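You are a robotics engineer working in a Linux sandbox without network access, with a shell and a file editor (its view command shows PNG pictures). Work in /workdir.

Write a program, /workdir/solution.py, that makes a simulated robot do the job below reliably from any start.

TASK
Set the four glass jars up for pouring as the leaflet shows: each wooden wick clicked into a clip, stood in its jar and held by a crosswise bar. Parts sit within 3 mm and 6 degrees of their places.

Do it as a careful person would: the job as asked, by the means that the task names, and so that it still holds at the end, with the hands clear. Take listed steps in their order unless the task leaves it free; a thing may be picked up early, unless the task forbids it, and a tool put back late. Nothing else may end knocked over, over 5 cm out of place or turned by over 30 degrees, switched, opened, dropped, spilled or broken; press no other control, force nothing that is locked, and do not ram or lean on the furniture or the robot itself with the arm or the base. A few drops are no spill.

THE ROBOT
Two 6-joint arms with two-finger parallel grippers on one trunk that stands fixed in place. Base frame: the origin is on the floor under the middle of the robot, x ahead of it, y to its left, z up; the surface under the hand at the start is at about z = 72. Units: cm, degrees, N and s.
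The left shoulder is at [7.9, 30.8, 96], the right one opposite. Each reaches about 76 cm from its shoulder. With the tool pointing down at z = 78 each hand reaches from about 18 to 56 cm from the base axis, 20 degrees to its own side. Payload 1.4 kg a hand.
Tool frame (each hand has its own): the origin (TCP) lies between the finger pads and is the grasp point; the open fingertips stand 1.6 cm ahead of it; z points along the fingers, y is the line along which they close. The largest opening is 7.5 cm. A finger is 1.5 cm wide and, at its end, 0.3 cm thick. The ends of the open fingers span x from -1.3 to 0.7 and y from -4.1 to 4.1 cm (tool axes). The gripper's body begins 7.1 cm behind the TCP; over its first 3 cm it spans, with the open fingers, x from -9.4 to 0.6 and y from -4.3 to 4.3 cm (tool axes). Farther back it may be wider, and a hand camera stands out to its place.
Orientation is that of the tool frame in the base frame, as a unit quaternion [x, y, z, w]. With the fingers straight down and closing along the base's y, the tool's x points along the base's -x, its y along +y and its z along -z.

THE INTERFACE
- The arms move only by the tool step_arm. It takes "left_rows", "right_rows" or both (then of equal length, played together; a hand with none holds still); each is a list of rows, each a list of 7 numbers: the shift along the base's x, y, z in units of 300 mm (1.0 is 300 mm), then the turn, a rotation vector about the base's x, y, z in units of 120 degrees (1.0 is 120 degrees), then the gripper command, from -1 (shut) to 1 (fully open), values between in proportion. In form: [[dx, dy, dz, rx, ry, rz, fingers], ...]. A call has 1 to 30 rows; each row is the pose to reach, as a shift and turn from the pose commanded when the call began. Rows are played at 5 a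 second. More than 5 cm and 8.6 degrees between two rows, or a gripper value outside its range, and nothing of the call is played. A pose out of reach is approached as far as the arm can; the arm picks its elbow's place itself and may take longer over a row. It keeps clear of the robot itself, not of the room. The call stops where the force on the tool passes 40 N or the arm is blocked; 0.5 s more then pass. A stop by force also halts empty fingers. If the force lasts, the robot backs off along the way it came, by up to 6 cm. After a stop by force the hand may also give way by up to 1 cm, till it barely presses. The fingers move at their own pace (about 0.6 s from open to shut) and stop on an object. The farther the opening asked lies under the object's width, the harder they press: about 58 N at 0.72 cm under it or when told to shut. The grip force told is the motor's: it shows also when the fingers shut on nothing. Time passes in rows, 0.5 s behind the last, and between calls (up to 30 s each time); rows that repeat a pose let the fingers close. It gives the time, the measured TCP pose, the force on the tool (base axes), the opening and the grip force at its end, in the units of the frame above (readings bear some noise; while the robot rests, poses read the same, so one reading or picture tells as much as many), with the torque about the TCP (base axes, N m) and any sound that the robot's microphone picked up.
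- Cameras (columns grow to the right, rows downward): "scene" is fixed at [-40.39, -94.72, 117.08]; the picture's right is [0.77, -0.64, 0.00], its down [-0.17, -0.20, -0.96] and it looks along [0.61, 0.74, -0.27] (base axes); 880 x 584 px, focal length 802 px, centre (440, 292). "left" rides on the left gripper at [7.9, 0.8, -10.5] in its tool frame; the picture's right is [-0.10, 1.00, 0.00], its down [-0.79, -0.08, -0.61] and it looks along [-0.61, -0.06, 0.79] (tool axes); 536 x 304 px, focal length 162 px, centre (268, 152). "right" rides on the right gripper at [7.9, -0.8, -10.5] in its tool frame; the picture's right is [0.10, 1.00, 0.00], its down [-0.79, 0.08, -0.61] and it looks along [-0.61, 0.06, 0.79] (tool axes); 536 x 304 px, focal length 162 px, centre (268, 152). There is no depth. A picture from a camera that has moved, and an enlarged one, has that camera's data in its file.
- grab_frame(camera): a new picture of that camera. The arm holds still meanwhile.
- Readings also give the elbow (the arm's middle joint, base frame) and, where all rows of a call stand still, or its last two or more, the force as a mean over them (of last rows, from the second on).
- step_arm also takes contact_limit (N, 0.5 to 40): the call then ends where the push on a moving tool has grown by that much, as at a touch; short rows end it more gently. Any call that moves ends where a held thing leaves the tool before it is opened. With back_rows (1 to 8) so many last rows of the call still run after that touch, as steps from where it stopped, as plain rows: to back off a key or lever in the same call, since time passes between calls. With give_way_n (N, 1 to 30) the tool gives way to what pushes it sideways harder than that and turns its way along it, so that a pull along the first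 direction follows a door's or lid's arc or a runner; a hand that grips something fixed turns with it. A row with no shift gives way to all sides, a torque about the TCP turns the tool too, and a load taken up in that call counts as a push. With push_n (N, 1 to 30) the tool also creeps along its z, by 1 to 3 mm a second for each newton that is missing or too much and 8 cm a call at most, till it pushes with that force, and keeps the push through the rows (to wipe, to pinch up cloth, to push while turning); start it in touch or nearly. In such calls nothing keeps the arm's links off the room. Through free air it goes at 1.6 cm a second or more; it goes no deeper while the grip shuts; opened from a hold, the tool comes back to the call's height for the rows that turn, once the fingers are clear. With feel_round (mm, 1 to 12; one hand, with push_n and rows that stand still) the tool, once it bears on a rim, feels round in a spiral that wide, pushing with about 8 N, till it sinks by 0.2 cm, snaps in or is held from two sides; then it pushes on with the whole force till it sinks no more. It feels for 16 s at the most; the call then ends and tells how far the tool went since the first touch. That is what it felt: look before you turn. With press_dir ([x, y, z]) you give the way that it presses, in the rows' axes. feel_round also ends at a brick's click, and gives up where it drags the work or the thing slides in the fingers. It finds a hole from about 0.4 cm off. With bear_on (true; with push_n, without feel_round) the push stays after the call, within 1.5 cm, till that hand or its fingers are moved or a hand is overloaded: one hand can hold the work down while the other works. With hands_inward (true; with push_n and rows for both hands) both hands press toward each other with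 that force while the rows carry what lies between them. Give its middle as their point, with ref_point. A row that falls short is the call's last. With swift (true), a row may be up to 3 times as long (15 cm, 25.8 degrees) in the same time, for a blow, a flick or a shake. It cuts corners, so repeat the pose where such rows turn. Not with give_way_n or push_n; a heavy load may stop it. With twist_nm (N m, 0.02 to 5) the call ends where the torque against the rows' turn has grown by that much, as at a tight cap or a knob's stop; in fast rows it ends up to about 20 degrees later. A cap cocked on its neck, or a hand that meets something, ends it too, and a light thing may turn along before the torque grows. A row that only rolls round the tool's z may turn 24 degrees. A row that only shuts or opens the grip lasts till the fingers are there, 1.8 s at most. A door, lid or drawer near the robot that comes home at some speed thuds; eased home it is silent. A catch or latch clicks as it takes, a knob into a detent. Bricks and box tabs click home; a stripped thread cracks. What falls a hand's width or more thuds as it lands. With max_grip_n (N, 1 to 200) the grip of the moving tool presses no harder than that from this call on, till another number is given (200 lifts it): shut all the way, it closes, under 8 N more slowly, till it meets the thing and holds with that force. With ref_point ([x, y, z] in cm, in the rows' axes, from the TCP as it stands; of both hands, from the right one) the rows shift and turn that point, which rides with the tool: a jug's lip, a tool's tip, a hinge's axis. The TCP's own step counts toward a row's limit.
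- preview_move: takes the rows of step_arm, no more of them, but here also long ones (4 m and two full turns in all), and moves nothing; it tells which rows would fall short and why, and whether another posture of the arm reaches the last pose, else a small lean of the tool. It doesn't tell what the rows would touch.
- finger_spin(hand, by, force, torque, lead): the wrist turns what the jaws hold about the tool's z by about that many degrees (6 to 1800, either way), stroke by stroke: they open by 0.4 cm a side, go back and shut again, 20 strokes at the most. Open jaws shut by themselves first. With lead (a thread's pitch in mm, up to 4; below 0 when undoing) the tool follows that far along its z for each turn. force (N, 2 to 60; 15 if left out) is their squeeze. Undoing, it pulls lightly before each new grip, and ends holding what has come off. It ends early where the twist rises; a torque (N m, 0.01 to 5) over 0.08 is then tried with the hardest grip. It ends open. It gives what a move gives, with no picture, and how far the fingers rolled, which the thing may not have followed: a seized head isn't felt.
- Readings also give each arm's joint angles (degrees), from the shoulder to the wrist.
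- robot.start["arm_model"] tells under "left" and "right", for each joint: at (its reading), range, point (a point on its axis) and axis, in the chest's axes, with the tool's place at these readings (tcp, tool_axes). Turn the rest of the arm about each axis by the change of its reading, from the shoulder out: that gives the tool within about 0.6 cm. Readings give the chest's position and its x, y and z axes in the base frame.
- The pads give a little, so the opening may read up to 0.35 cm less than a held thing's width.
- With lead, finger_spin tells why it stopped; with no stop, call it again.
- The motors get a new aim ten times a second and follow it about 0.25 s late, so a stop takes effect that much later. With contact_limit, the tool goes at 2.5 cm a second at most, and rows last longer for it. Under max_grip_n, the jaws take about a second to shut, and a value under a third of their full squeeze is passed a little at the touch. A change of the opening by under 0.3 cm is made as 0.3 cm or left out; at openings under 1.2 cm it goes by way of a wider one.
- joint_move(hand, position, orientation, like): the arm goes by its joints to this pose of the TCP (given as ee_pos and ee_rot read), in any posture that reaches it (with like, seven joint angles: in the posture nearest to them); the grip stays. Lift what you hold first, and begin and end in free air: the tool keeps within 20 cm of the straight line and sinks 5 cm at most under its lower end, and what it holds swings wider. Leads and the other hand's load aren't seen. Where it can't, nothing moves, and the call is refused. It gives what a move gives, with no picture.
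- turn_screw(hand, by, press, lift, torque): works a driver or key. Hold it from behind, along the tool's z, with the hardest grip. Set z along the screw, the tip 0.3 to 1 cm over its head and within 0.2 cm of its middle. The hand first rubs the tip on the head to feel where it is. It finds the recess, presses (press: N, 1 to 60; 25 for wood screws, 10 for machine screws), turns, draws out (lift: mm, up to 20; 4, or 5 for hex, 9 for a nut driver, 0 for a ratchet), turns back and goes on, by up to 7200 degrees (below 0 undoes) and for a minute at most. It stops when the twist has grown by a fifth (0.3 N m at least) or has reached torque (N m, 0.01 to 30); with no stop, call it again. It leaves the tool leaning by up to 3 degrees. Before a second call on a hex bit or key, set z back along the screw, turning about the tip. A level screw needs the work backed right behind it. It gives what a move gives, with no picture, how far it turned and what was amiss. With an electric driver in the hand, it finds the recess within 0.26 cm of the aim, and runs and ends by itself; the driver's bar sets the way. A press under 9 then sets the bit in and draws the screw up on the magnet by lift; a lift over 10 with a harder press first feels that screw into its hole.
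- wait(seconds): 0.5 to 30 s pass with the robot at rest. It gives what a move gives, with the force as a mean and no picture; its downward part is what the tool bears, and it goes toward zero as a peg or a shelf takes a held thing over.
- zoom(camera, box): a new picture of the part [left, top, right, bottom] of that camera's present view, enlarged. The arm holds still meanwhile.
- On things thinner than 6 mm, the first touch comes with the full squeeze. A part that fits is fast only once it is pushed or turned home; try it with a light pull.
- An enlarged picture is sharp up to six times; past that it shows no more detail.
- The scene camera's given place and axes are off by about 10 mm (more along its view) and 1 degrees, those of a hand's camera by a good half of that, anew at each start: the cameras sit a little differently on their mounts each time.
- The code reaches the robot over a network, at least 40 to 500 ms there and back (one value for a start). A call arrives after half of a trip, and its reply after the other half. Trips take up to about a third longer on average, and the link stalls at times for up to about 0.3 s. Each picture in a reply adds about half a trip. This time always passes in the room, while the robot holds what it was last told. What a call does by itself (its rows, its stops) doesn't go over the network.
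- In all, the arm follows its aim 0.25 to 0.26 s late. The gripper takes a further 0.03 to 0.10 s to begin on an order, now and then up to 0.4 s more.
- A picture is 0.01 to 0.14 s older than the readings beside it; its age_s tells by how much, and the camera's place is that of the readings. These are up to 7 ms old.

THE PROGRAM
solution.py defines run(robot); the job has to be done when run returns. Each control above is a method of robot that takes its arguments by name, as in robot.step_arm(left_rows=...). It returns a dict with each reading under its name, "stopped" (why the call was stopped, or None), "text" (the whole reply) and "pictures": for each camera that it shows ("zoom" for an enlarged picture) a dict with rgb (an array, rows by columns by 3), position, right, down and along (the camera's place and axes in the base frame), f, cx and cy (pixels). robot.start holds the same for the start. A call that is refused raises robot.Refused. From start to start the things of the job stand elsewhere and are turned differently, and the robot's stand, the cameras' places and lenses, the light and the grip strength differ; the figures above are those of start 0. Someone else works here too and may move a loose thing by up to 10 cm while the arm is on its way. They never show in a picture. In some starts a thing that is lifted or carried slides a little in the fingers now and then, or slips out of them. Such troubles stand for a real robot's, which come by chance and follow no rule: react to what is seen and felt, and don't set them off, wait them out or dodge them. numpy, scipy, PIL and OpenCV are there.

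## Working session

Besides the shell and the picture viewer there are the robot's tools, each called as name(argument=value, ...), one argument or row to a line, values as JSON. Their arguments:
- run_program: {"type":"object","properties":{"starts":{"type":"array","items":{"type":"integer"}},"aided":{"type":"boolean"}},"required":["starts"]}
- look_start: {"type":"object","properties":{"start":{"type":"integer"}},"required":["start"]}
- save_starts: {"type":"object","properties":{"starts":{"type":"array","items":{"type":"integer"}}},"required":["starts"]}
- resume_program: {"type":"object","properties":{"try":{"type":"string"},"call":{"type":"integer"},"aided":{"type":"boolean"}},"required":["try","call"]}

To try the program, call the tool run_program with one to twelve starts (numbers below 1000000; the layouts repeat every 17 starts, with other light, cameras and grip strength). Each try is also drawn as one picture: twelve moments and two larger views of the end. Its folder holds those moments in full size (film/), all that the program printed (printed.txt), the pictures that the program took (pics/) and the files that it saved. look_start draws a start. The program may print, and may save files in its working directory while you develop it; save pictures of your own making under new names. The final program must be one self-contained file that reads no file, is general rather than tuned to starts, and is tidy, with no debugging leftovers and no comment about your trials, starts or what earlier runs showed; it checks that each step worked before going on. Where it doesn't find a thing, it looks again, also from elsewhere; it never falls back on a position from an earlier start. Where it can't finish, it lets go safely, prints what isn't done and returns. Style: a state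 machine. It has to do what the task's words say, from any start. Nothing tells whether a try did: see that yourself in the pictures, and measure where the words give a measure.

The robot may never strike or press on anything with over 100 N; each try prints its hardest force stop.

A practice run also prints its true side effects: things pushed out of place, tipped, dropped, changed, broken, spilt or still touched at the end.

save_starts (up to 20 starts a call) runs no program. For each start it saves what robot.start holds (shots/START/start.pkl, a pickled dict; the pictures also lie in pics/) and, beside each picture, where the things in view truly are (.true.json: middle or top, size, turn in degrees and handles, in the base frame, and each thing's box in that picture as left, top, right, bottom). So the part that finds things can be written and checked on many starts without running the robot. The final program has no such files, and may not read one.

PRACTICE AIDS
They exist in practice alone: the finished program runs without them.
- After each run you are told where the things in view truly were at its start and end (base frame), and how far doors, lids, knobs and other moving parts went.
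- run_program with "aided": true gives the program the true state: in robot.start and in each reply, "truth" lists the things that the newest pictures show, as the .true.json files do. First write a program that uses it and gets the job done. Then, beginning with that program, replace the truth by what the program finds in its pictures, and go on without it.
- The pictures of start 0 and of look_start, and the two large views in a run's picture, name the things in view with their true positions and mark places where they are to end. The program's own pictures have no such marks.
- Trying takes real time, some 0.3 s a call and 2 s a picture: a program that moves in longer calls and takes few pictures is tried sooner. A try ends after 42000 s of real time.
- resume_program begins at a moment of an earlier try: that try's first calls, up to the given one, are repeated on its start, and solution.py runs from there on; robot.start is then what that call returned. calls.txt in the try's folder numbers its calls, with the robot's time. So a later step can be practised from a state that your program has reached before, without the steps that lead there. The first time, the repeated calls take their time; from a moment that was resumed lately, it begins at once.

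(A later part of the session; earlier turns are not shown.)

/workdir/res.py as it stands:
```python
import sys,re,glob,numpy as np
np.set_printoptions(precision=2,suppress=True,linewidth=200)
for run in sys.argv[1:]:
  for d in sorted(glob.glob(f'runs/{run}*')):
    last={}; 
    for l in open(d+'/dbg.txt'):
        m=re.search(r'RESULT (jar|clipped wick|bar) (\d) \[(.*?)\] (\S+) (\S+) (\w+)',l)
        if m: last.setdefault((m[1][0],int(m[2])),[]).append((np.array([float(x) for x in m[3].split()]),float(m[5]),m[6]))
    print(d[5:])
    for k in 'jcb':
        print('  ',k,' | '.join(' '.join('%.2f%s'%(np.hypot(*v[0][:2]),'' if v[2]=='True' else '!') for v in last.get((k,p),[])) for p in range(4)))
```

run_program(
  starts=[81,83,84,85,86,87,88,98],
)

```text
start 81: the program ran to its end; ended at 1246 s after 993 calls; force stops 0; side effects: none; picture: runs/037_start81/film.png
truly, at the start (base frame, cm): pouring jig middle [49.6, 7.6, 73.4], turned -104.0 degrees; glass jar middle [46.9, 43.6, 75.8], turned -90.0 degrees; wick clip middle [51.6, -16.6, 73.4], turned 0.0 degrees; centring bar middle [43.3, -16.6, 73.6], turned 0.0 degrees; glass jar middle [46.9, 34.4, 75.8], turned -90.0 degrees; wick clip middle [51.6, -22.0, 73.4], turned 0.0 degrees; centring bar middle [43.3, -22.0, 73.6], turned 0.0 degrees; glass jar middle [56.1, 34.4, 75.8], turned -90.0 degrees; wick clip middle [51.6, -27.4, 73.4], turned 0.0 degrees; centring bar middle [43.3, -27.4, 73.6], turned 0.0 degrees; glass jar middle [56.1, 43.6, 75.8], turned -90.0 degrees; wick clip middle [51.6, -32.8, 73.4], turned 0.0 degrees; centring bar middle [46.9, -34.3, 73.2], turned -76.0 degrees; wooden wick middle [57.6, -16.5, 77.5], turned 0.0 degrees; wooden wick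 middle [57.6, -22.1, 77.5], turned 0.0 degrees; wooden wick middle [57.6, -27.3, 77.5], turned 0.0 degrees
truly, at the end (base frame, cm): pouring jig middle [49.6, 7.6, 73.4], turned -104.0 degrees; glass jar middle [50.6, 11.6, 76.4], turned -105.0 degrees; wick clip middle [52.7, 19.5, 74.1], turned -17.0 degrees; centring bar middle [46.5, -4.3, 79.9], turned -16.0 degrees; glass jar middle [46.5, -4.2, 76.4], turned -85.0 degrees; wick clip middle [50.7, 11.6, 74.1], turned -15.0 degrees; centring bar middle [52.6, 19.6, 79.9], turned 163.0 degrees; glass jar middle [48.7, 3.6, 76.4], turned -105.0 degrees; wick clip middle [48.7, 3.7, 74.1], turned -15.0 degrees; centring bar middle [50.6, 11.7, 79.9], turned 165.0 degrees; glass jar middle [52.6, 19.6, 76.4], turned -125.0 degrees; wick clip middle [46.6, -4.2, 74.2], turned -14.0 degrees; centring bar middle [48.6, 3.6, 79.9], turned -15.0 degrees; wooden wick middle [52.7, 19.5, 78.4], turned -17.0 degrees; wooden wick middle [50.7, 11.6, 78.4], turned -15.0 degrees; wooden wick middle [48.7, 3.7, 78.4], turned -14.0 degrees
the bar does not sit right
the bar does not sit right
a bar is not where it was
all four jars are set up

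start 83: the program ran to its end; ended at 1067 s after 797 calls; force stops 0; side effects: none; picture: runs/037_start83/film.png
truly, at the start (base frame, cm): pouring jig middle [51.6, 19.2, 73.4], turned -92.0 degrees; glass jar middle [46.9, 53.6, 75.8], turned -90.0 degrees; wick clip middle [49.2, -5.2, 73.4], turned -14.0 degrees; centring bar middle [40.7, -6.7, 73.2], turned 5.0 degrees; glass jar middle [46.9, 44.4, 75.8], turned -90.0 degrees; wick clip middle [55.5, -11.0, 73.4], turned 49.0 degrees; centring bar middle [44.7, -11.8, 73.6], turned 0.0 degrees; glass jar middle [56.1, 44.4, 75.8], turned -90.0 degrees; wick clip middle [51.0, -17.3, 73.4], turned -167.0 degrees; centring bar middle [44.7, -17.2, 73.6], turned 0.0 degrees; glass jar middle [56.1, 53.6, 75.8], turned -90.0 degrees; wick clip middle [47.3, -29.5, 72.6], turned 118.0 degrees; centring bar middle [40.0, -26.0, 73.2], turned -83.0 degrees; wooden wick middle [59.0, -6.3, 77.5], turned 0.0 degrees; wooden wick middle [59.0, -11.9, 77.5], turned 0.0 degrees; wooden wick middle [59.0, -17.1, 77.5], turned 0.0 degrees
truly, at the end (base frame, cm): pouring jig middle [51.6, 19.2, 73.4], turned -92.0 degrees; glass jar middle [51.7, 23.3, 76.4], turned -92.0 degrees; wick clip middle [52.2, 31.5, 74.1], turned -2.0 degrees; centring bar middle [51.6, 23.3, 79.9], turned -2.0 degrees; glass jar middle [51.1, 6.9, 76.4], turned -104.0 degrees; wick clip middle [51.8, 23.2, 74.1], turned -2.0 degrees; centring bar middle [52.1, 31.5, 79.9], turned -3.0 degrees; glass jar middle [51.4, 15.0, 76.4], turned -112.0 degrees; wick clip middle [51.4, 15.0, 74.1], turned 177.0 degrees; centring bar middle [51.4, 14.9, 79.9], turned -3.0 degrees; glass jar middle [52.1, 31.4,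 76.4], turned -113.0 degrees; wick clip middle [51.1, 6.8, 74.1], turned 178.0 degrees; centring bar middle [51.1, 6.8, 79.9], turned -2.0 degrees; wooden wick middle [51.1, 6.8, 78.4], turned -2.0 degrees; wooden wick middle [51.4, 15.0, 78.4], turned -3.0 degrees; wooden wick middle [52.2, 31.5, 78.4], turned -2.0 degrees
all four jars are set up

start 84: the program ran to its end; ended at 1214 s after 771 calls; force stops 0; side effects: none; picture: runs/037_start84/film.png
truly, at the start (base frame, cm): pouring jig middle [49.3, 21.3, 73.4], turned -100.0 degrees; glass jar middle [46.9, 58.6, 75.8], turned -90.0 degrees; wick clip middle [50.3, -1.7, 73.4], turned -41.0 degrees; centring bar middle [43.5, -0.8, 73.6], turned 1.0 degrees; glass jar middle [46.9, 49.4, 75.8], turned -90.0 degrees; wick clip middle [53.0, -6.8, 73.4], turned 0.0 degrees; centring bar middle [44.7, -6.8, 73.6], turned 0.0 degrees; glass jar middle [56.1, 49.4, 75.8], turned -90.0 degrees; wick clip middle [53.0, -12.2, 73.4], turned 0.0 degrees; centring bar middle [44.7, -12.2, 73.6], turned 0.0 degrees; glass jar middle [56.1, 58.6, 75.8], turned -90.0 degrees; wick clip middle [48.1, -17.6, 73.4], turned -58.0 degrees; centring bar middle [42.5, -22.4, 73.2], turned 104.0 degrees; wooden wick middle [59.0, -1.3, 77.5], turned 0.0 degrees; wooden wick middle [59.0, -6.9, 77.5], turned 0.0 degrees; wooden wick middle [59.0, -12.1, 77.5], turned 0.0 degrees
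truly, at the end (base frame, cm): pouring jig middle [49.3, 21.3, 73.4], turned -100.0 degrees; glass jar middle [50.0, 25.4, 76.4], turned -140.0 degrees; wick clip middle [47.0, 9.2, 74.2], turned -9.0 degrees; centring bar middle [51.5, 33.6, 79.9], turned -9.0 degrees; glass jar middle [47.1, 9.2, 76.4], turned -120.0 degrees; wick clip middle [51.5, 33.5, 74.2], turned -9.0 degrees; centring bar middle [49.9, 25.4, 79.9], turned -10.0 degrees; glass jar middle [48.5, 17.3, 76.4], turned -100.0 degrees; wick clip middle [50.0, 25.3, 74.1], turned -10.0 degrees; centring bar middle [48.6, 17.3, 79.9], turned -10.0 degrees; glass jar middle [51.5, 33.5, 76.4], turned -120.0 degrees; wick clip middle [48.6, 17.3, 74.1], turned -10.0 degrees; centring bar middle [47.1, 9.4, 79.9], turned 171.0 degrees; wooden wick middle [47.0, 9.3, 78.4], turned -9.0 degrees; wooden wick middle [48.6, 17.3, 78.4], turned -10.0 degrees; wooden wick middle [50.0, 25.4, 78.4], turned -10.0 degrees
all four jars are set up

start 85: the program ran to its end; ended at 893 s after 707 calls; force stops 0; side effects: none; picture: runs/037_start85/film.png
truly, at the start (base frame, cm): pouring jig middle [44.3, 13.1, 73.4], turned -95.0 degrees; glass jar middle [36.9, 48.6, 75.8], turned -90.0 degrees; wick clip middle [43.0, -11.4, 73.4], turned 0.0 degrees; centring bar middle [27.7, -6.7, 72.8], turned 89.0 degrees; glass jar middle [36.9, 39.4, 75.8], turned -90.0 degrees; wick clip middle [43.0, -16.8, 73.4], turned 0.0 degrees; centring bar middle [34.7, -16.8, 73.6], turned 0.0 degrees; glass jar middle [46.1, 39.4, 75.8], turned -90.0 degrees; wick clip middle [43.0, -22.2, 73.4], turned 0.0 degrees; centring bar middle [34.7, -22.2, 73.6], turned 0.0 degrees; glass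 jar middle [46.1, 48.6, 75.8], turned -90.0 degrees; wick clip middle [43.0, -27.6, 73.4], turned 0.0 degrees; centring bar middle [35.4, -29.8, 73.6], turned 36.0 degrees; wooden wick middle [49.0, -11.3, 77.5], turned 0.0 degrees; wooden wick middle [49.0, -16.9, 77.5], turned 0.0 degrees; wooden wick middle [49.0, -22.1, 77.5], turned 0.0 degrees
truly, at the end (base frame, cm): pouring jig middle [44.3, 13.1, 73.4], turned -95.0 degrees; glass jar middle [45.3, 25.3, 76.4], turned -175.0 degrees; wick clip middle [45.4, 25.3, 74.1], turned -5.0 degrees; centring bar middle [45.4, 25.2, 79.9], turned 175.0 degrees; glass jar middle [44.7, 17.1, 76.4], turned 145.0 degrees; wick clip middle [44.7, 17.1, 74.1], turned -5.0 degrees; centring bar middle [44.7, 17.1, 79.9], turned -5.0 degrees; glass jar middle [43.2, 0.9, 76.4], turned -135.0 degrees; wick clip middle [44.0, 9.1, 74.1], turned -5.0 degrees; centring bar middle [43.9, 9.0, 79.9], turned -5.0 degrees; glass jar middle [43.9, 8.9, 76.4], turned -155.0 degrees; wick clip middle [43.3, 0.9, 74.1], turned -5.0 degrees; centring bar middle [43.2, 0.9, 79.9], turned -5.0 degrees; wooden wick middle [45.4, 25.3, 78.4], turned -5.0 degrees; wooden wick middle [44.7, 17.1, 78.4], turned -5.0 degrees; wooden wick middle [44.0, 9.1, 78.4], turned -5.0 degrees
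all four jars are set up

start 86: the program ran to its end; ended at 1132 s after 787 calls; force stops 0; side effects: none; picture: runs/037_start86/film.png
truly, at the start (base frame, cm): pouring jig middle [48.8, 9.6, 73.4], turned -88.0 degrees; glass jar middle [46.9, 43.6, 75.8], turned -90.0 degrees; wick clip middle [52.6, -15.4, 73.4], turned -56.0 degrees; centring bar middle [40.7, -14.3, 73.2], turned 105.0 degrees; glass jar middle [46.9, 34.4, 75.8], turned -90.0 degrees; wick clip middle [48.6, -22.3, 73.4], turned -8.0 degrees; centring bar middle [39.6, -21.8, 73.2], turned -13.0 degrees; glass jar middle [54.6, 35.1, 75.8], turned -157.0 degrees; wick clip middle [53.9, -26.1, 73.4], turned -73.0 degrees; centring bar middle [44.7, -27.2, 73.6], turned 0.0 degrees; glass jar middle [56.1, 43.6, 75.8], turned -90.0 degrees; wick clip middle [58.7, -37.2, 72.6], turned -147.0 degrees; centring bar middle [42.3, -37.4, 73.1], turned 177.0 degrees; wooden wick middle [59.0, -16.3, 77.5], turned 0.0 degrees; wooden wick middle [59.0, -21.9, 77.5], turned 0.0 degrees; wooden wick middle [59.0, -27.1, 77.5], turned 0.0 degrees
truly, at the end (base frame, cm): pouring jig middle [48.8, 9.6, 73.4], turned -88.0 degrees; glass jar middle [48.7, 13.8, 76.4], turned -128.0 degrees; wick clip middle [48.8, 13.8, 74.1], turned 2.0 degrees; centring bar middle [48.4, 21.9, 79.9], turned -177.0 degrees; glass jar middle [49.2, -2.6, 76.4], turned -87.0 degrees; wick clip middle [48.5, 21.9, 74.2], turned 1.0 degrees; centring bar middle [49.0, 5.5, 79.9], turned 3.0 degrees; glass jar middle [49.0, 5.5, 76.4], turned 145.0 degrees; wick clip middle [49.0, 5.7, 74.2], turned 3.0 degrees; centring bar middle [48.7, 13.7, 79.9], turned -178.0 degrees; glass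 jar middle [48.4, 21.9, 76.4], turned -108.0 degrees; centring bar middle [49.2, -2.8, 79.9], turned -178.0 degrees; wooden wick middle [48.5, 21.9, 78.4], turned 1.0 degrees; wooden wick middle [48.8, 13.8, 78.4], turned 2.0 degrees; wooden wick middle [49.0, 5.6, 78.4], turned 3.0 degrees; wooden wick middle [49.3, -2.7, 78.4], turned 2.0 degrees
all four jars are set up

start 87: the program ran to its end; ended at 1009 s after 844 calls; force stops 0; side effects: none; picture: runs/037_start87/film.png
truly, at the start (base frame, cm): pouring jig middle [44.2, 8.1, 73.4], turned 99.0 degrees; glass jar middle [41.9, 43.6, 75.8], turned -90.0 degrees; wick clip middle [47.1, -15.6, 73.4], turned -1.0 degrees; centring bar middle [38.8, -15.4, 73.6], turned -1.0 degrees; glass jar middle [41.9, 34.4, 75.8], turned -90.0 degrees; wick clip middle [47.0, -21.0, 73.4], turned -1.0 degrees; centring bar middle [38.7, -20.8, 73.6], turned -1.0 degrees; glass jar middle [49.4, 35.4, 75.8], turned 14.0 degrees; wick clip middle [46.9, -26.4, 73.4], turned -1.0 degrees; centring bar middle [38.6, -26.2, 73.6], turned -1.0 degrees; glass jar middle [51.1, 43.6, 75.8], turned -90.0 degrees; wick clip middle [51.8, -39.3, 72.6], turned 40.0 degrees; centring bar middle [38.5, -31.6, 73.6], turned -1.0 degrees; wooden wick middle [53.1, -15.6, 77.5], turned -1.0 degrees; wooden wick middle [53.0, -21.2, 77.5], turned -1.0 degrees; wooden wick middle [52.9, -26.4, 77.5], turned -1.0 degrees
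truly, at the end (base frame, cm): pouring jig middle [44.2, 8.1, 73.4], turned 99.0 degrees; glass jar middle [43.5, 12.2, 76.4], turned -100.0 degrees; wick clip middle [42.3, 20.4, 74.1], turned 10.0 degrees; centring bar middle [46.1, -4.1, 79.9], turned 9.0 degrees; glass jar middle [44.9, 4.1, 76.4], turned -97.0 degrees; wick clip middle [43.6, 12.2, 74.1], turned 9.0 degrees; centring bar middle [42.2, 20.4, 79.9], turned -171.0 degrees; glass jar middle [46.1, -4.0, 76.4], turned -54.0 degrees; wick clip middle [44.7, 4.2, 74.1], turned 9.0 degrees; centring bar middle [43.4, 12.2, 79.9], turned -171.0 degrees; glass jar middle [42.2, 20.3, 76.4], turned 179.0 degrees; wick clip middle [46.1, -4.0, 74.1], turned 9.0 degrees; centring bar middle [44.8, 4.1, 79.9], turned 10.0 degrees; wooden wick middle [42.3, 20.4, 78.4], turned 9.0 degrees; wooden wick middle [43.6, 12.2, 78.4], turned 9.0 degrees; wooden wick middle [44.7, 4.2, 78.4], turned 9.0 degrees
the bar does not sit right
a bar is not where it was
all four jars are set up

start 88: the program ran to its end; ended at 954 s after 796 calls; force stops 0; side effects: none; picture: runs/037_start88/film.png
truly, at the start (base frame, cm): pouring jig middle [36.9, 12.2, 73.4], turned -91.0 degrees; glass jar middle [31.9, 48.6, 75.8], turned -90.0 degrees; wick clip middle [40.1, -12.9, 73.4], turned -111.0 degrees; centring bar middle [29.7, -11.4, 73.6], turned 0.0 degrees; glass jar middle [31.9, 39.4, 75.8], turned -90.0 degrees; wick clip middle [38.0, -16.8, 73.4], turned 0.0 degrees; centring bar middle [29.7, -16.8, 73.6], turned 0.0 degrees; glass jar middle [40.9, 40.6, 75.8], turned -78.0 degrees; wick clip middle [39.8, -24.5, 73.4], turned 72.0 degrees; centring bar middle [29.7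, -22.2, 73.6], turned 0.0 degrees; glass jar middle [41.1, 48.6, 75.8], turned -90.0 degrees; wick clip middle [36.1, -32.6, 72.6], turned 124.0 degrees; centring bar middle [26.8, -29.2, 73.2], turned -15.0 degrees; wooden wick middle [44.0, -11.3, 77.5], turned 0.0 degrees; wooden wick middle [44.0, -16.9, 77.5], turned 0.0 degrees; wooden wick middle [44.0, -22.1, 77.5], turned 0.0 degrees
truly, at the end (base frame, cm): pouring jig middle [36.9, 12.2, 73.4], turned -91.0 degrees; glass jar middle [37.0, 16.3, 76.4], turned 128.0 degrees; wick clip middle [37.2, 24.5, 74.1], turned 179.0 degrees; centring bar middle [36.8, 8.1, 79.9], turned -1.0 degrees; glass jar middle [37.2, 24.5, 76.4], turned -93.0 degrees; wick clip middle [36.9, 16.4, 74.1], turned -1.0 degrees; centring bar middle [37.1, 24.6, 79.9], turned 179.0 degrees; glass jar middle [36.5, -0.1, 76.4], turned -179.0 degrees; wick clip middle [36.7, 8.1, 74.1], turned -1.0 degrees; centring bar middle [36.9, 16.4, 79.9], turned 178.0 degrees; glass jar middle [36.7, 8.2, 76.4], turned 148.0 degrees; wick clip middle [36.5, -0.1, 74.1], turned 178.0 degrees; centring bar middle [36.6, -0.2, 79.9], turned 179.0 degrees; wooden wick middle [37.2, 24.5, 78.4], turned -1.0 degrees; wooden wick middle [36.9, 16.4, 78.4], turned -1.0 degrees; wooden wick middle [36.7, 8.1, 78.4], turned -1.0 degrees
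all four jars are set up

start 98: the program ran to its end; ended at 1493 s after 968 calls; force stops 0; side effects: none; picture: runs/037_start98/film.png
truly, at the start (base frame, cm): pouring jig middle [49.6, 7.6, 73.4], turned -104.0 degrees; glass jar middle [46.9, 43.6, 75.8], turned -90.0 degrees; wick clip middle [51.6, -16.6, 73.4], turned 0.0 degrees; centring bar middle [43.3, -16.6, 73.6], turned 0.0 degrees; glass jar middle [46.9, 34.4, 75.8], turned -90.0 degrees; wick clip middle [51.6, -22.0, 73.4], turned 0.0 degrees; centring bar middle [43.3, -22.0, 73.6], turned 0.0 degrees; glass jar middle [56.1, 34.4, 75.8], turned -90.0 degrees; wick clip middle [51.6, -27.4, 73.4], turned 0.0 degrees; centring bar middle [43.3, -27.4, 73.6], turned 0.0 degrees; glass jar middle [56.1, 43.6, 75.8], turned -90.0 degrees; wick clip middle [51.6, -32.8, 73.4], turned 0.0 degrees; centring bar middle [46.9, -34.3, 73.2], turned -76.0 degrees; wooden wick middle [57.6, -16.5, 77.5], turned 0.0 degrees; wooden wick middle [57.6, -22.1, 77.5], turned 0.0 degrees; wooden wick middle [57.6, -27.3, 77.5], turned 0.0 degrees
truly, at the end (base frame, cm): pouring jig middle [49.6, 7.6, 73.4], turned -104.0 degrees; glass jar middle [50.7, 11.7, 76.4], turned -145.0 degrees; wick clip middle [52.8, 19.5, 74.1], turned -15.0 degrees; centring bar middle [52.7, 19.5, 79.9], turned 167.0 degrees; glass jar middle [46.6, -4.2, 76.4], turned -84.0 degrees; wick clip middle [50.7, 11.7, 74.1], turned -16.0 degrees; centring bar middle [50.7, 11.7, 79.9], turned -15.0 degrees; glass jar middle [48.6, 3.7, 76.4], turned -105.0 degrees; wick clip middle [48.6, 3.6, 74.1], turned -15.0 degrees; centring bar middle [48.6, 3.6, 79.9], turned -15.0 degrees; glass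 jar middle [52.7, 19.5, 76.4], turned -125.0 degrees; wick clip middle [46.6, -4.2, 74.1], turned -15.0 degrees; centring bar middle [46.5, -4.3, 79.9], turned -14.0 degrees; wooden wick middle [52.8, 19.5, 78.4], turned -15.0 degrees; wooden wick middle [50.7, 11.7, 78.4], turned -15.0 degrees; wooden wick middle [48.6, 3.6, 78.4], turned -15.0 degrees
the bar does not sit right
the bar does not sit right
all four jars are set up
```

```bash
cd /workdir && python3 res.py 037; for s in 81 98; do echo "--- $s"; awk '/== set_down/{p=1} /== choose/{p=0} p' runs/037_start$s/dbg.txt | grep -v " trim \|  miss \|flatten" | cut -c1-150 | awk '/== set_down/{if(bad)printf "%s", buf; buf="";bad=0} {buf=buf $0 "\n"} /mat 0.0 /{bad=1} END{if(bad)printf "%s", buf}' | head -50; done
```

```text
037_start81
   j 0.03 | 0.06 0.11 | 0.04 0.09 | 0.08
   c 0.07 0.07 0.07 0.07 | 0.10 0.08 0.07! 0.06! 0.05 0.03 0.04 0.04 | 0.12 0.10 0.34! 0.30! 0.06 0.05 0.07 0.04 | 0.04 0.02 0.09 0.10
   b 0.04 0.05 | 0.05 0.08 0.08 | 0.07 0.02 0.03 | 0.10 0.08
037_start83
   j 0.13 | 0.04 | 0.07 | 0.02
   c 0.15 0.14 0.19 0.17 | 0.03 0.04 0.02 0.03 | 0.08 0.09 0.11 0.11 | 0.05 0.05 0.08 0.06
   b 0.08 0.08 | 0.08 0.13 | 0.18 0.19 | 0.08 0.09
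037_start84
   j 0.09 | 0.08 | 0.02 | 0.11
   c 0.04 0.06 0.05 0.09 | 0.03 0.03 0.03 0.03 | 0.13 0.10 0.06 0.06 | 0.03 0.08 0.24! 0.17 0.24! 0.15
   b 0.21 0.21 | 0.07 0.11 | 0.06 0.04 | 0.18 0.17
037_start85
   j 0.05 | 0.06 | 0.05 | 0.14
   c 0.01 0.01 0.03 0.02 | 0.03 0.03 0.01 0.02 | 0.10 0.11 0.10 0.09 | 0.05 0.06 0.13 0.13
   b 0.13 0.08 | 0.06 0.05 | 0.06 0.09 | 0.05 0.06
037_start86
   j 0.05 | 0.07 | 0.05 | 0.07
   c 0.16 0.16 0.13 0.09 | 0.22! 0.19 0.14 0.08 0.09 | 0.16 0.16 0.16 0.13 | 0.08 0.09 0.09 0.08
   b 0.10 0.04 | 0.04 0.04 | 0.01 0.01 | 0.18 0.21
037_start87
   j 0.04 | 0.03 | 0.04 0.07 | 0.14
   c 0.06 0.04 0.14 0.12 | 0.07 0.06 0.07 0.06 | 0.10 0.10 0.12! 0.12! 0.02 0.02 0.18 0.19 | 0.01 0.10 0.07 0.04
   b 0.11 0.09 | 0.06 0.06 | 0.06 0.06 0.06 | 0.09 0.05
037_start88
   j 0.00 | 0.07 | 0.13 | 0.12
   c 0.06 0.05 0.07 0.05 | 0.11 0.08 0.14 0.14 | 0.04 0.05 0.05 0.04 | 0.06 0.04 0.06 0.06
   b 0.04 0.04 | 0.08 0.08 | 0.05 0.05 | 0.10 0.12
037_start98
   j 0.09 | 0.04 | 0.10 0.06 0.10 | 0.07
   c 0.14 0.13 0.14 0.10 | 0.08 0.06 0.10 0.09 | 0.03 0.03 0.14 0.16 0.08! 0.08! 0.10 0.11 0.11 0.12 | 0.06 0.05 0.03 0.04
   b 0.06 0.04 | 0.13 0.09 | 0.99! 1.10! 0.05 0.09 0.11 | 0.12 0.11
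--- 81
[277 c557] == set_down 666.4
[277 c557] travel right [40.14  9.07 76.64 16.44 -9.64 59.72] height 88.64 q [ 49.  65.  54.  48.  87. -13.]
[278 c560] anchor right jig 0.56 136 [-0.14  0.74 -1.04 -1.72  0.13  0.07] fix [ 0.15  0.12  0.59 -5.74 -0.17  2.31]
[279 c561] load bar 0.76 83 [ 0.02  0.05 -0.05 -0.03  0.29  0.22] in hand [-0.    0.    0.09 -0.26 -0.4   0.06] width 2.13
[280 c563] anchor right jig 0.53 137 [-0.18  0.07  0.16 -0.14  0.01  0.05] fix [ 0.01  0.86 -0.46 -4.36  0.83  1.95]
[280 c563] steer 0.31 [-0.28 -0.14]
[281 c565] anchor right jig 0.49 133 [-0.01  0.05  0.   -0.12 -0.07 -0.25] fix [-0.18  0.93 -0.29 -4.24  0.9   1.87]
[282 c566] anchor right mat 0.0 0 [-0.  0.  0.  0.  0. -0.] fix [-0.18  0.93 -0.29 -4.24  0.9   1.87]
[283 c567] load bar 0.69 83 [ 0.   -0.    0.   -0.11 -0.11  0.09] in hand [-0.   -0.    0.09 -0.15 -0.37 -0.07] width 2.13
[283 c567] landed [-0.3  -0.21 -0.05 -1.12  0.59  0.14] [0.  0.4 3.7]
[283 c567] grounded [-0.33 -0.27]
[284 c571] find bar 0.77 127 [-0.   -0.17 -0.13  0.48 -0.4   1.79] at [40.01  8.91 71.9  -0.58  0.12 61.43]
[306 c618] == set_down 758.2
[306 c618] travel right [38.73  4.63 76.76 11.44 -0.14 89.84] height 85.76 q [ 48.  63.  58.  57.  83. -44.]
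[307 c620] anchor right jig 0.38 217 [-1.66 -0.84  0.44  1.43  2.35  0.31] fix [ 0.17  0.03  0.37 -6.05 -0.36  2.31]
[308 c621] anchor right mat 0.0 0 [-0.  0.  0.  0.  0.  0.] fix [ 0.17  0.03  0.37 -6.05 -0.36  2.31]
[308 c621] travel right [38.73  4.63 86.26 11.44 -0.14 89.84] height 76.86 q [ 48.  58.  45.  74.  83. -44.]
[309 c623] anchor right jig 0.59 222 [ 0.03  1.07 -0.89 -1.72  0.84 -0.43] fix [ 0.17  0.03  0.37 -6.05 -0.36  2.31]
[309 c623] travel right [38.73  4.63 76.76 11.44 -0.14 89.84] height 76.76 q [ 47.  57.  66.  52.  82. -45.]
[310 c625] load bar 0.68 87 [ 0.   -0.02  0.02 -0.56 -0.08  0.07] in hand [ 0.03 -0.01  0.11  0.03  0.07  0.24] width 2.13
[311 c631] find bar 0.67 127 [-0.05 -0.18  0.03  0.53  0.06  0.08] at [ 38.41   4.26  71.85  -0.57   0.94 -90.09]
--- 98
[307 c636] == set_down 964.6
[307 c636] travel right [39.96  8.82 76.62 16.72 -9.86 59.71] height 88.62 q [ 49.  64.  57.  45.  87. -12.]
[308 c639] anchor right jig 0.46 144 [-1.07 -0.42 -0.55  0.73  0.15  1.93] fix [ 0.07  0.11  0.6  -5.47 -0.13  2.05]
[309 c640] anchor right mat 0.0 0 [-0. -0.  0. -0.  0. -0.] fix [ 0.07  0.11  0.6  -5.47 -0.13  2.05]
[309 c640] travel right [39.96  8.82 86.12 16.72 -9.86 59.71] height 76.67 q [ 49.  59.  45.  63.  87. -12.]
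[310 c642] anchor right jig 0.75 199 [-0.02  0.83 -1.04 -1.34  0.47 -0.5 ] fix [ 0.07  0.11  0.6  -5.47 -0.13  2.05]
[310 c642] travel right [39.96  8.82 76.62 16.72 -9.86 59.71] height 76.62 q [ 48.  59.  63.  42.  86. -14.]
[311 c644] load bar 0.81 97 [-0.01 -0.03  0.03 -0.16  0.18  0.01] in hand [-0.07 -0.    0.02 -0.11  0.03  0.13] width 2.11
[312 c650] find bar 0.82 165 [-0.26 -0.35 -0.26  0.57  0.29 -0.26] at [40.01  8.67 71.8  -0.03  0.88 59.03]
```

```bash
cd /workdir && for r in 036_start76 037_start81 037_start87; do echo "--- $r"; grep "chosen.* bar\|TROUBLE\|scan bar\|== set_down\|== put_back" runs/$r/dbg.txt | cut -c1-130; done
```

```text
--- 036_start76
[9 c19] scan bar 0.8 [ 39.78 -16.97  72.8    0.08   0.04   0.07]
[9 c19] scan bar 0.77 [ 39.77 -22.37  72.8   -0.05   0.02   0.01]
[9 c19] scan bar 0.75 [ 34.18 -11.18  72.21   9.96   2.17  21.54]
[9 c19] scan bar 0.74 [ 39.77 -27.77  72.8   -0.07   0.01  -0.06]
[113 c223] == set_down 267.1
[162 c324] == set_down 387.3
[261 c542] chosen 0 right bar 4.85 [ 39.78 -16.97  72.8    0.08   0.04   0.07] lean 12.0
[266 c552] == set_down 667.4
[272 c564] chosen 0 left bar 1.03 [34.34  3.68 72.   -0.03  0.04 90.33] lean 20.0
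[292 c606] TROUBLE the bar does not sit right
[292 c609] chosen 0 left bar 3.09 [  44.75   26.77   79.13    0.17    0.14 -172.76] lean 12.0
[297 c621] == set_down 765.3
[327 c683] chosen 0 left bar 1.22 [ 36.21  -2.09  72.05  -0.71  -0.34 119.37] lean 20.0
[343 c714] chosen 1 right bar 4.83 [ 39.77 -22.37  72.8   -0.05   0.02   0.01] lean 12.0
[346 c720] TROUBLE a bar is not where it was
[352 c730] scan bar 0.86 [ 46.46 -20.64  72.8    0.06   0.06  -1.13]
[352 c730] scan bar 0.74 [ 39.77 -27.77  72.8   -0.08   0.04  -0.08]
[352 c730] scan bar 0.73 [ 34.28 -11.03  72.08  13.23   0.89  21.58]
[353 c730] chosen 1 right bar 4.58 [ 46.46 -20.64  72.8    0.06   0.06  -1.13] lean 20.0
[358 c740] == set_down 925.7
[364 c752] chosen 1 left bar 0.77 [34.49  3.67 72.   -0.01  0.06 90.28] lean 20.0
[379 c783] chosen 2 right bar 4.82 [ 39.77 -27.77  72.8   -0.08   0.04  -0.08] lean 12.0
[383 c792] == set_down 1004.9
[389 c804] chosen 2 left bar 0.61 [34.5   3.51 72.   -0.05  0.05 89.85] lean 20.0
[413 c850] scan bar 0.7 [ 34.26 -11.32  72.39   7.68  -0.69  21.34]
[415 c850] chosen 3 right bar 4.09 [ 34.26 -11.32  72.39   7.68  -0.69  21.34] lean 20.0
--- 037_start81
[10 c20] scan bar 0.72 [ 43.62 -22.1   72.8   -0.02  -0.02  -0.16]
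[10 c20] scan bar 0.7 [ 43.82 -16.3   72.43  10.64  -1.13  -0.32]
[10 c20] scan bar 0.67 [ 43.58 -27.44  72.8    0.02  -0.03 179.74]
[10 c20] scan bar 0.66 [ 47.25 -34.29  72.19   5.74   0.21 103.04]
[117 c227] == set_down 264.4
[168 c334] == set_down 397.5
[272 c547] chosen 0 right bar 4.78 [ 43.62 -22.1   72.8   -0.02  -0.02  -0.16] lean 20.0
[277 c557] == set_down 666.4
[284 c571] chosen 0 left bar 0.69 [40.01  8.91 71.9  -0.58  0.12 61.43] lean 20.0
[301 c607] chosen 1 right bar 4.68 [ 43.58 -27.44  72.8    0.02  -0.03 179.74] lean 12.0
[306 c618] == set_down 758.2
[311 c631] chosen 1 left bar 0.6 [ 38.41   4.26  71.85  -0.57   0.94 -90.09] lean 20.0
[331 c669] TROUBLE the bar does not sit right
[331 c672] chosen 1 left bar 2.89 [ 51.17  11.55  79.13   0.19  -0.02 -16.28] lean 20.0
[335 c680] == set_down 849.7
[360 c728] chosen 1 left bar 0.6 [ 38.89   3.6   72.1    0.68  -0.   -90.2 ] lean 20.0
[378 c766] chosen 2 right bar 3.58 [ 47.25 -34.29  72.19   5.74   0.21 103.04] lean 35.0
[401 c810] TROUBLE the bar does not sit right
[401 c813] chosen 2 left bar 2.69 [ 49.04   3.63  79.36  -1.87  -2.5  165.67] lean 20.0
[406 c824] == set_down 1035.1
[434 c881] chosen 2 left bar 0.51 [38.96 10.55 72.39 -0.28  1.11 88.94] lean 20.0
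[451 c918] chosen 3 right bar 1.64 [ 43.82 -16.3   72.43  10.64  -1.13  -0.32] lean 20.0
[453 c922] TROUBLE a bar is not where it was
[460 c933] scan bar 0.7 [ 43.17 -25.38  72.8    0.02  -0.06 174.09]
[461 c933] chosen 3 right bar 1.08 [ 43.17 -25.38  72.8    0.02  -0.06 174.09] lean 20.0
--- 037_start87
[9 c19] scan bar 0.76 [ 38.94 -14.85  72.58  10.19  -2.23  -1.59]
[9 c19] scan bar 0.72 [ 38.74 -20.62  72.8    0.01  -0.02  -0.93]
[9 c19] scan bar 0.66 [ 38.65 -25.97  74.    -1.96  -2.49 179.33]
[9 c19] scan bar 0.63 [ 38.53 -31.46  72.8    0.01  -0.04  -0.85]
[111 c214] == set_down 243.0
[252 c509] chosen 0 right bar 4.89 [ 38.74 -20.62  72.8    0.01  -0.02  -0.93] lean 12.0
[258 c522] == set_down 591.9
[264 c534] chosen 0 left bar 0.83 [34.04  2.9  72.18 -0.69  1.08 88.86] lean 20.0
[281 c571] chosen 1 right bar 5.1 [ 38.65 -25.97  74.    -1.96  -2.49 179.33] lean 12.0
[286 c582] == set_down 678.1
[292 c594] chosen 1 left bar 0.57 [ 34.27   3.07  72.16  -0.7    1.08 -91.14] lean 20.0
[309 c629] chosen 2 right bar 2.99 [ 38.53 -31.46  72.8    0.01  -0.04  -0.85] lean 20.0
[329 c668] TROUBLE the bar does not sit right
[329 c671] chosen 2 left bar 2.91 [44.79  4.37 79.13 -0.03  0.2   5.31] lean 12.0
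[334 c682] == set_down 814.4
[361 c739] chosen 2 left bar 0.62 [ 34.86  -5.51  72.    -0.24   0.03 -62.22] lean 20.0
[378 c772] chosen 3 right bar 1.92 [ 38.94 -14.85  72.58  10.19  -2.23  -1.59] lean 12.0
[382 c780] TROUBLE a bar is not where it was
[389 c791] scan bar 0.72 [ 39.36 -21.28  72.6    2.29  -1.66 174.84]
[390 c791] chosen 3 right bar 1.13 [ 39.36 -21.28  72.6    2.29  -1.66 174.84] lean 12.0
```

```bash
cd /workdir && n=$(grep -n TROUBLE runs/037_start98/dbg.txt | head -1 | cut -d: -f1); sed -n "$((n-44)),$((n+3))p" runs/037_start98/dbg.txt | cut -c1-165 | grep -v "flatten\|  miss"; echo; grep "RESULT.*False" runs/037_start{98,81,87}/dbg.txt -B1 | cut -c1-170
```

```text
[340 c705] load bar 0.83 94 [-0.02  0.01  0.01 -0.    0.06  0.13] in hand [-0.02 -0.    0.08 -0.09 -0.01  0.04] width 2.11
[341 c707] anchor right jig 0.76 250 [-0.68  0.23  0.14 -0.15 -0.17  0.26] fix [ 1.38  0.48 -0.68 -3.68  0.16  3.3 ]
[341 c707] steer 0.8 [-0.77  0.21]
[341 c708]   trim [-0.77  0.21] [-0.73 -1.04] [-0.69 -0.03 -0.71 -0.77  0.03  0.09] -1.52
[341 c709]   trim [0.13 0.15] [-0.    0.43] [-0.05  0.04 -0.2   0.47 -0.03 -0.03] -1.53
[342 c710] anchor right jig 0.8 222 [ 0.06 -0.03  0.04 -0.01  0.12  0.02] fix [ 0.71  0.71 -0.54 -3.84  0.32  2.97]
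[342 c710] steer 0.1 [0.1 0. ]
[343 c712] anchor right jig 0.77 250 [-0.23 -0.03  0.14  0.06 -0.05  0.05] fix [ 0.76  0.68 -0.5  -3.74  0.25  2.97]
[343 c712] steer 0.39 [-0.28 -0.28]
[343 c713]   trim [-0.28 -0.28] [ 0.   -0.88] [-0.1  -0.02 -0.01 -1.01 -0.02  0.02] -1.47
[343 c714]   trim [ 0.11 -0.04] [0.11 0.15] [ 0.11 -0.01 -2.02  1.41  0.08  0.1 ] -1.67
[343 c715]   trim [0.12 0.08] [0.   0.33] [ 0.05 -0.05 -1.45  1.13  0.09 -0.01] -1.87
[343 c716]   trim [0.11 0.1 ] [0.   0.34] [-0.02  0.02 -0.43  0.34 -0.09 -0.  ] -1.87
[344 c717] anchor right jig 0.8 220 [ 0.08  0.06 -0.02 -0.1  -0.06  0.11] fix [ 0.53  0.65 -0.36 -3.84  0.23  2.91]
[344 c717] steer 0.25 [0.19 0.16]
[344 c718]   trim [0.19 0.16] [0.   0.57] [ 0.05 -0.06  1.   -0.66  0.03 -0.01] -1.67
[344 c719]   trim [0.12 0.15] [-0.    0.44] [-0.04  0.01 -0.    0.28 -0.04  0.02] -1.59
[345 c720] anchor right jig 0.79 226 [ 0.   -0.03 -0.01  0.03 -0.01 -0.02] fix [ 0.62  0.71 -0.37 -3.88  0.3   2.76]
[345 c720] steer 0.06 [0.05 0.03]
[345 c721] entered [ 0.06  0.09  0.89 -0.23 -0.09  0.26]
[346 c722] anchor right jig 0.77 247 [ 0.06  0.   -0.06  0.14  0.08 -0.08] fix [ 0.62  0.68 -0.39 -3.9   0.29  2.78]
[346 c722] seated [ 0.12  0.09  0.83 -0.09 -0.02  0.18] [-5.8 -4.5  0.6]
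[346 c723] entered [ 0.08  0.01  0.53 -0.31  0.22  0.18]
[347 c724] anchor right jig 0.76 251 [-0.01  0.01 -0.01 -0.   -0.03 -0.01] fix [ 0.68  0.68 -0.45 -3.88  0.16  2.91]
[347 c724] seated [ 0.06  0.02  0.52 -0.31  0.19  0.17] [-2.9 -2.4  1.5]
[347 c727] == inspect 1120.7
[347 c727] travel right [ 46.86  -1.84  87.62  -8.04 -25.34 -13.98] height 87.62 q [ 38.  47.  62.  59. 113.  47.]
[348 c729] anchor right jig 0.77 232 [-1.07  0.45  0.51 -0.17 -0.89  0.66] fix [ 0.66  0.69 -0.46 -3.91  0.18  2.91]
[349 c730] find clipped wick 0.65 0 [ 0.08  0.1  -0.   -0.04 -0.09  0.25] at [ 49.12   3.6   73.55  -0.21  -0.2  -14.89]
[349 c730] RESULT clipped wick 2 [ 0.11  0.09 -0.  ] 0.29 -0.11 True
[350 c731] find bar 0.39 162 [-1.22 -0.32  0.33  1.16 -2.88 -1.14] at [ 48.05   3.3   80.48   1.12  -3.03 -15.89]
[350 c731] RESULT bar 2 [-0.97 -0.21  1.35] 3.23 -1.11 False
[350 c731] travel right [ 46.23  -4.26  87.62  -8.04 -25.34 -13.98] height 87.62 q [ 35.  43.  68.  56. 111.  44.]
[351 c733] anchor right jig 0.79 168 [ 0.2  -0.25  0.08  0.25  0.03 -0.01] fix [-0.4   1.14  0.05 -4.85  0.66  2.03]
[352 c734] find bar 0.41 169 [ 0.02 -0.37  0.13  1.74 -0.6  -0.32] at [ 48.07   2.93  80.6    2.84  -3.64 -16.29]
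[352 c734] RESULT bar 2 [-0.94 -0.58  1.47] 4.62 -1.51 False
[353 c735] find jar 0.5 78 [ 0.06 -0.04  0.02  0.01 -1.01 -0.  ] at [ 48.97   3.48  73.03   0.1   -0.6  -14.79]
[353 c735] RESULT jar 2 [-0.05 -0.03  0.  ] 0.61 0 True
[353 c735] TROUBLE the bar does not sit right
[353 c735] == recover 1127.2
[353 c738] == resume 1134.0

runs/037_start98/dbg.txt-[350 c731] find bar 0.39 162 [-1.22 -0.32  0.33  1.16 -2.88 -1.14] at [ 48.05   3.3   80.48   1.12  -3.03 -15.89]
runs/037_start98/dbg.txt:[350 c731] RESULT bar 2 [-0.97 -0.21  1.35] 3.23 -1.11 False
--
runs/037_start98/dbg.txt-[352 c734] find bar 0.41 169 [ 0.02 -0.37  0.13  1.74 -0.6  -0.32] at [ 48.07   2.93  80.6    2.84  -3.64 -16.29]
runs/037_start98/dbg.txt:[352 c734] RESULT bar 2 [-0.94 -0.58  1.47] 4.62 -1.51 False
--
runs/037_start98/dbg.txt-[371 c784] find clipped wick 0.55 0 [-0.02 -0.08  0.    0.21 -0.13 -6.2 ] at [ 49.07   3.57  73.55   0.29   0.04 -20.27]
runs/037_start98/dbg.txt:[371 c784] RESULT clipped wick 2 [0.05 0.06 0.  ] 0.29 -5.49 False
--
runs/037_start98/dbg.txt-[374 c788] find clipped wick 0.61 0 [ 0.02 -0.02 -0.   -0.06 -0.19 -0.15] at [ 49.08   3.55  73.55   0.22  -0.15 -20.42]
runs/037_start98/dbg.txt:[374 c788] RESULT clipped wick 2 [0.07 0.04 0.  ] 0.27 -5.64 False
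--
runs/037_start81/dbg.txt-[327 c664] find clipped wick 0.55 0 [ 0.   -0.05 -0.    0.22 -0.21 -7.74] at [ 51.26  11.58  73.55   0.43   0.07 -22.27]
runs/037_start81/dbg.txt:[327 c664] RESULT clipped wick 1 [ 0.07 -0.02  0.  ] 0.43 -7.47 False
--
runs/037_start81/dbg.txt-[330 c668] find clipped wick 0.61 0 [-0.01  0.01 -0.   -0.64 -0.3   0.11] at [ 51.24  11.59  73.55  -0.21  -0.22 -22.16]
runs/037_start81/dbg.txt:[330 c668] RESULT clipped wick 1 [ 0.06 -0.01 -0.  ] 0.31 -7.36 False
--
runs/037_start81/dbg.txt-[397 c805] find clipped wick 0.48 0 [-0.23 -0.09 -0.    0.31  0.14  0.96] at [ 48.77   3.6   73.55  -0.    -0.05 -15.09]
runs/037_start81/dbg.txt:[397 c805] RESULT clipped wick 2 [-0.33 -0.07  0.  ] 0.05 -0.29 False
--
runs/037_start81/dbg.txt-[400 c809] find clipped wick 0.53 0 [ 0.03 -0.01 -0.   -0.42 -0.3  -0.09] at [ 48.8    3.59  73.55  -0.42  -0.35 -15.18]
runs/037_start81/dbg.txt:[400 c809] RESULT clipped wick 2 [-0.29 -0.08 -0.  ] 0.55 -0.38 False
--
runs/037_start87/dbg.txt-[325 c663] find clipped wick 0.45 0 [-0.18 -0.1  -0.    0.04  0.07 -5.46] at [44.7   4.34 73.55 -0.27  0.11  3.18]
runs/037_start87/dbg.txt:[325 c663] RESULT clipped wick 2 [-0.08 -0.09  0.  ] 0.29 -5.77 False
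--
runs/037_start87/dbg.txt-[328 c667] find clipped wick 0.49 0 [-0.   -0.    0.   -0.09 -0.01 -0.57] at [44.7   4.34 73.55 -0.36  0.1   2.61]
runs/037_start87/dbg.txt:[328 c667] RESULT clipped wick 2 [-0.08 -0.09  0.  ] 0.37 -6.34 False
```

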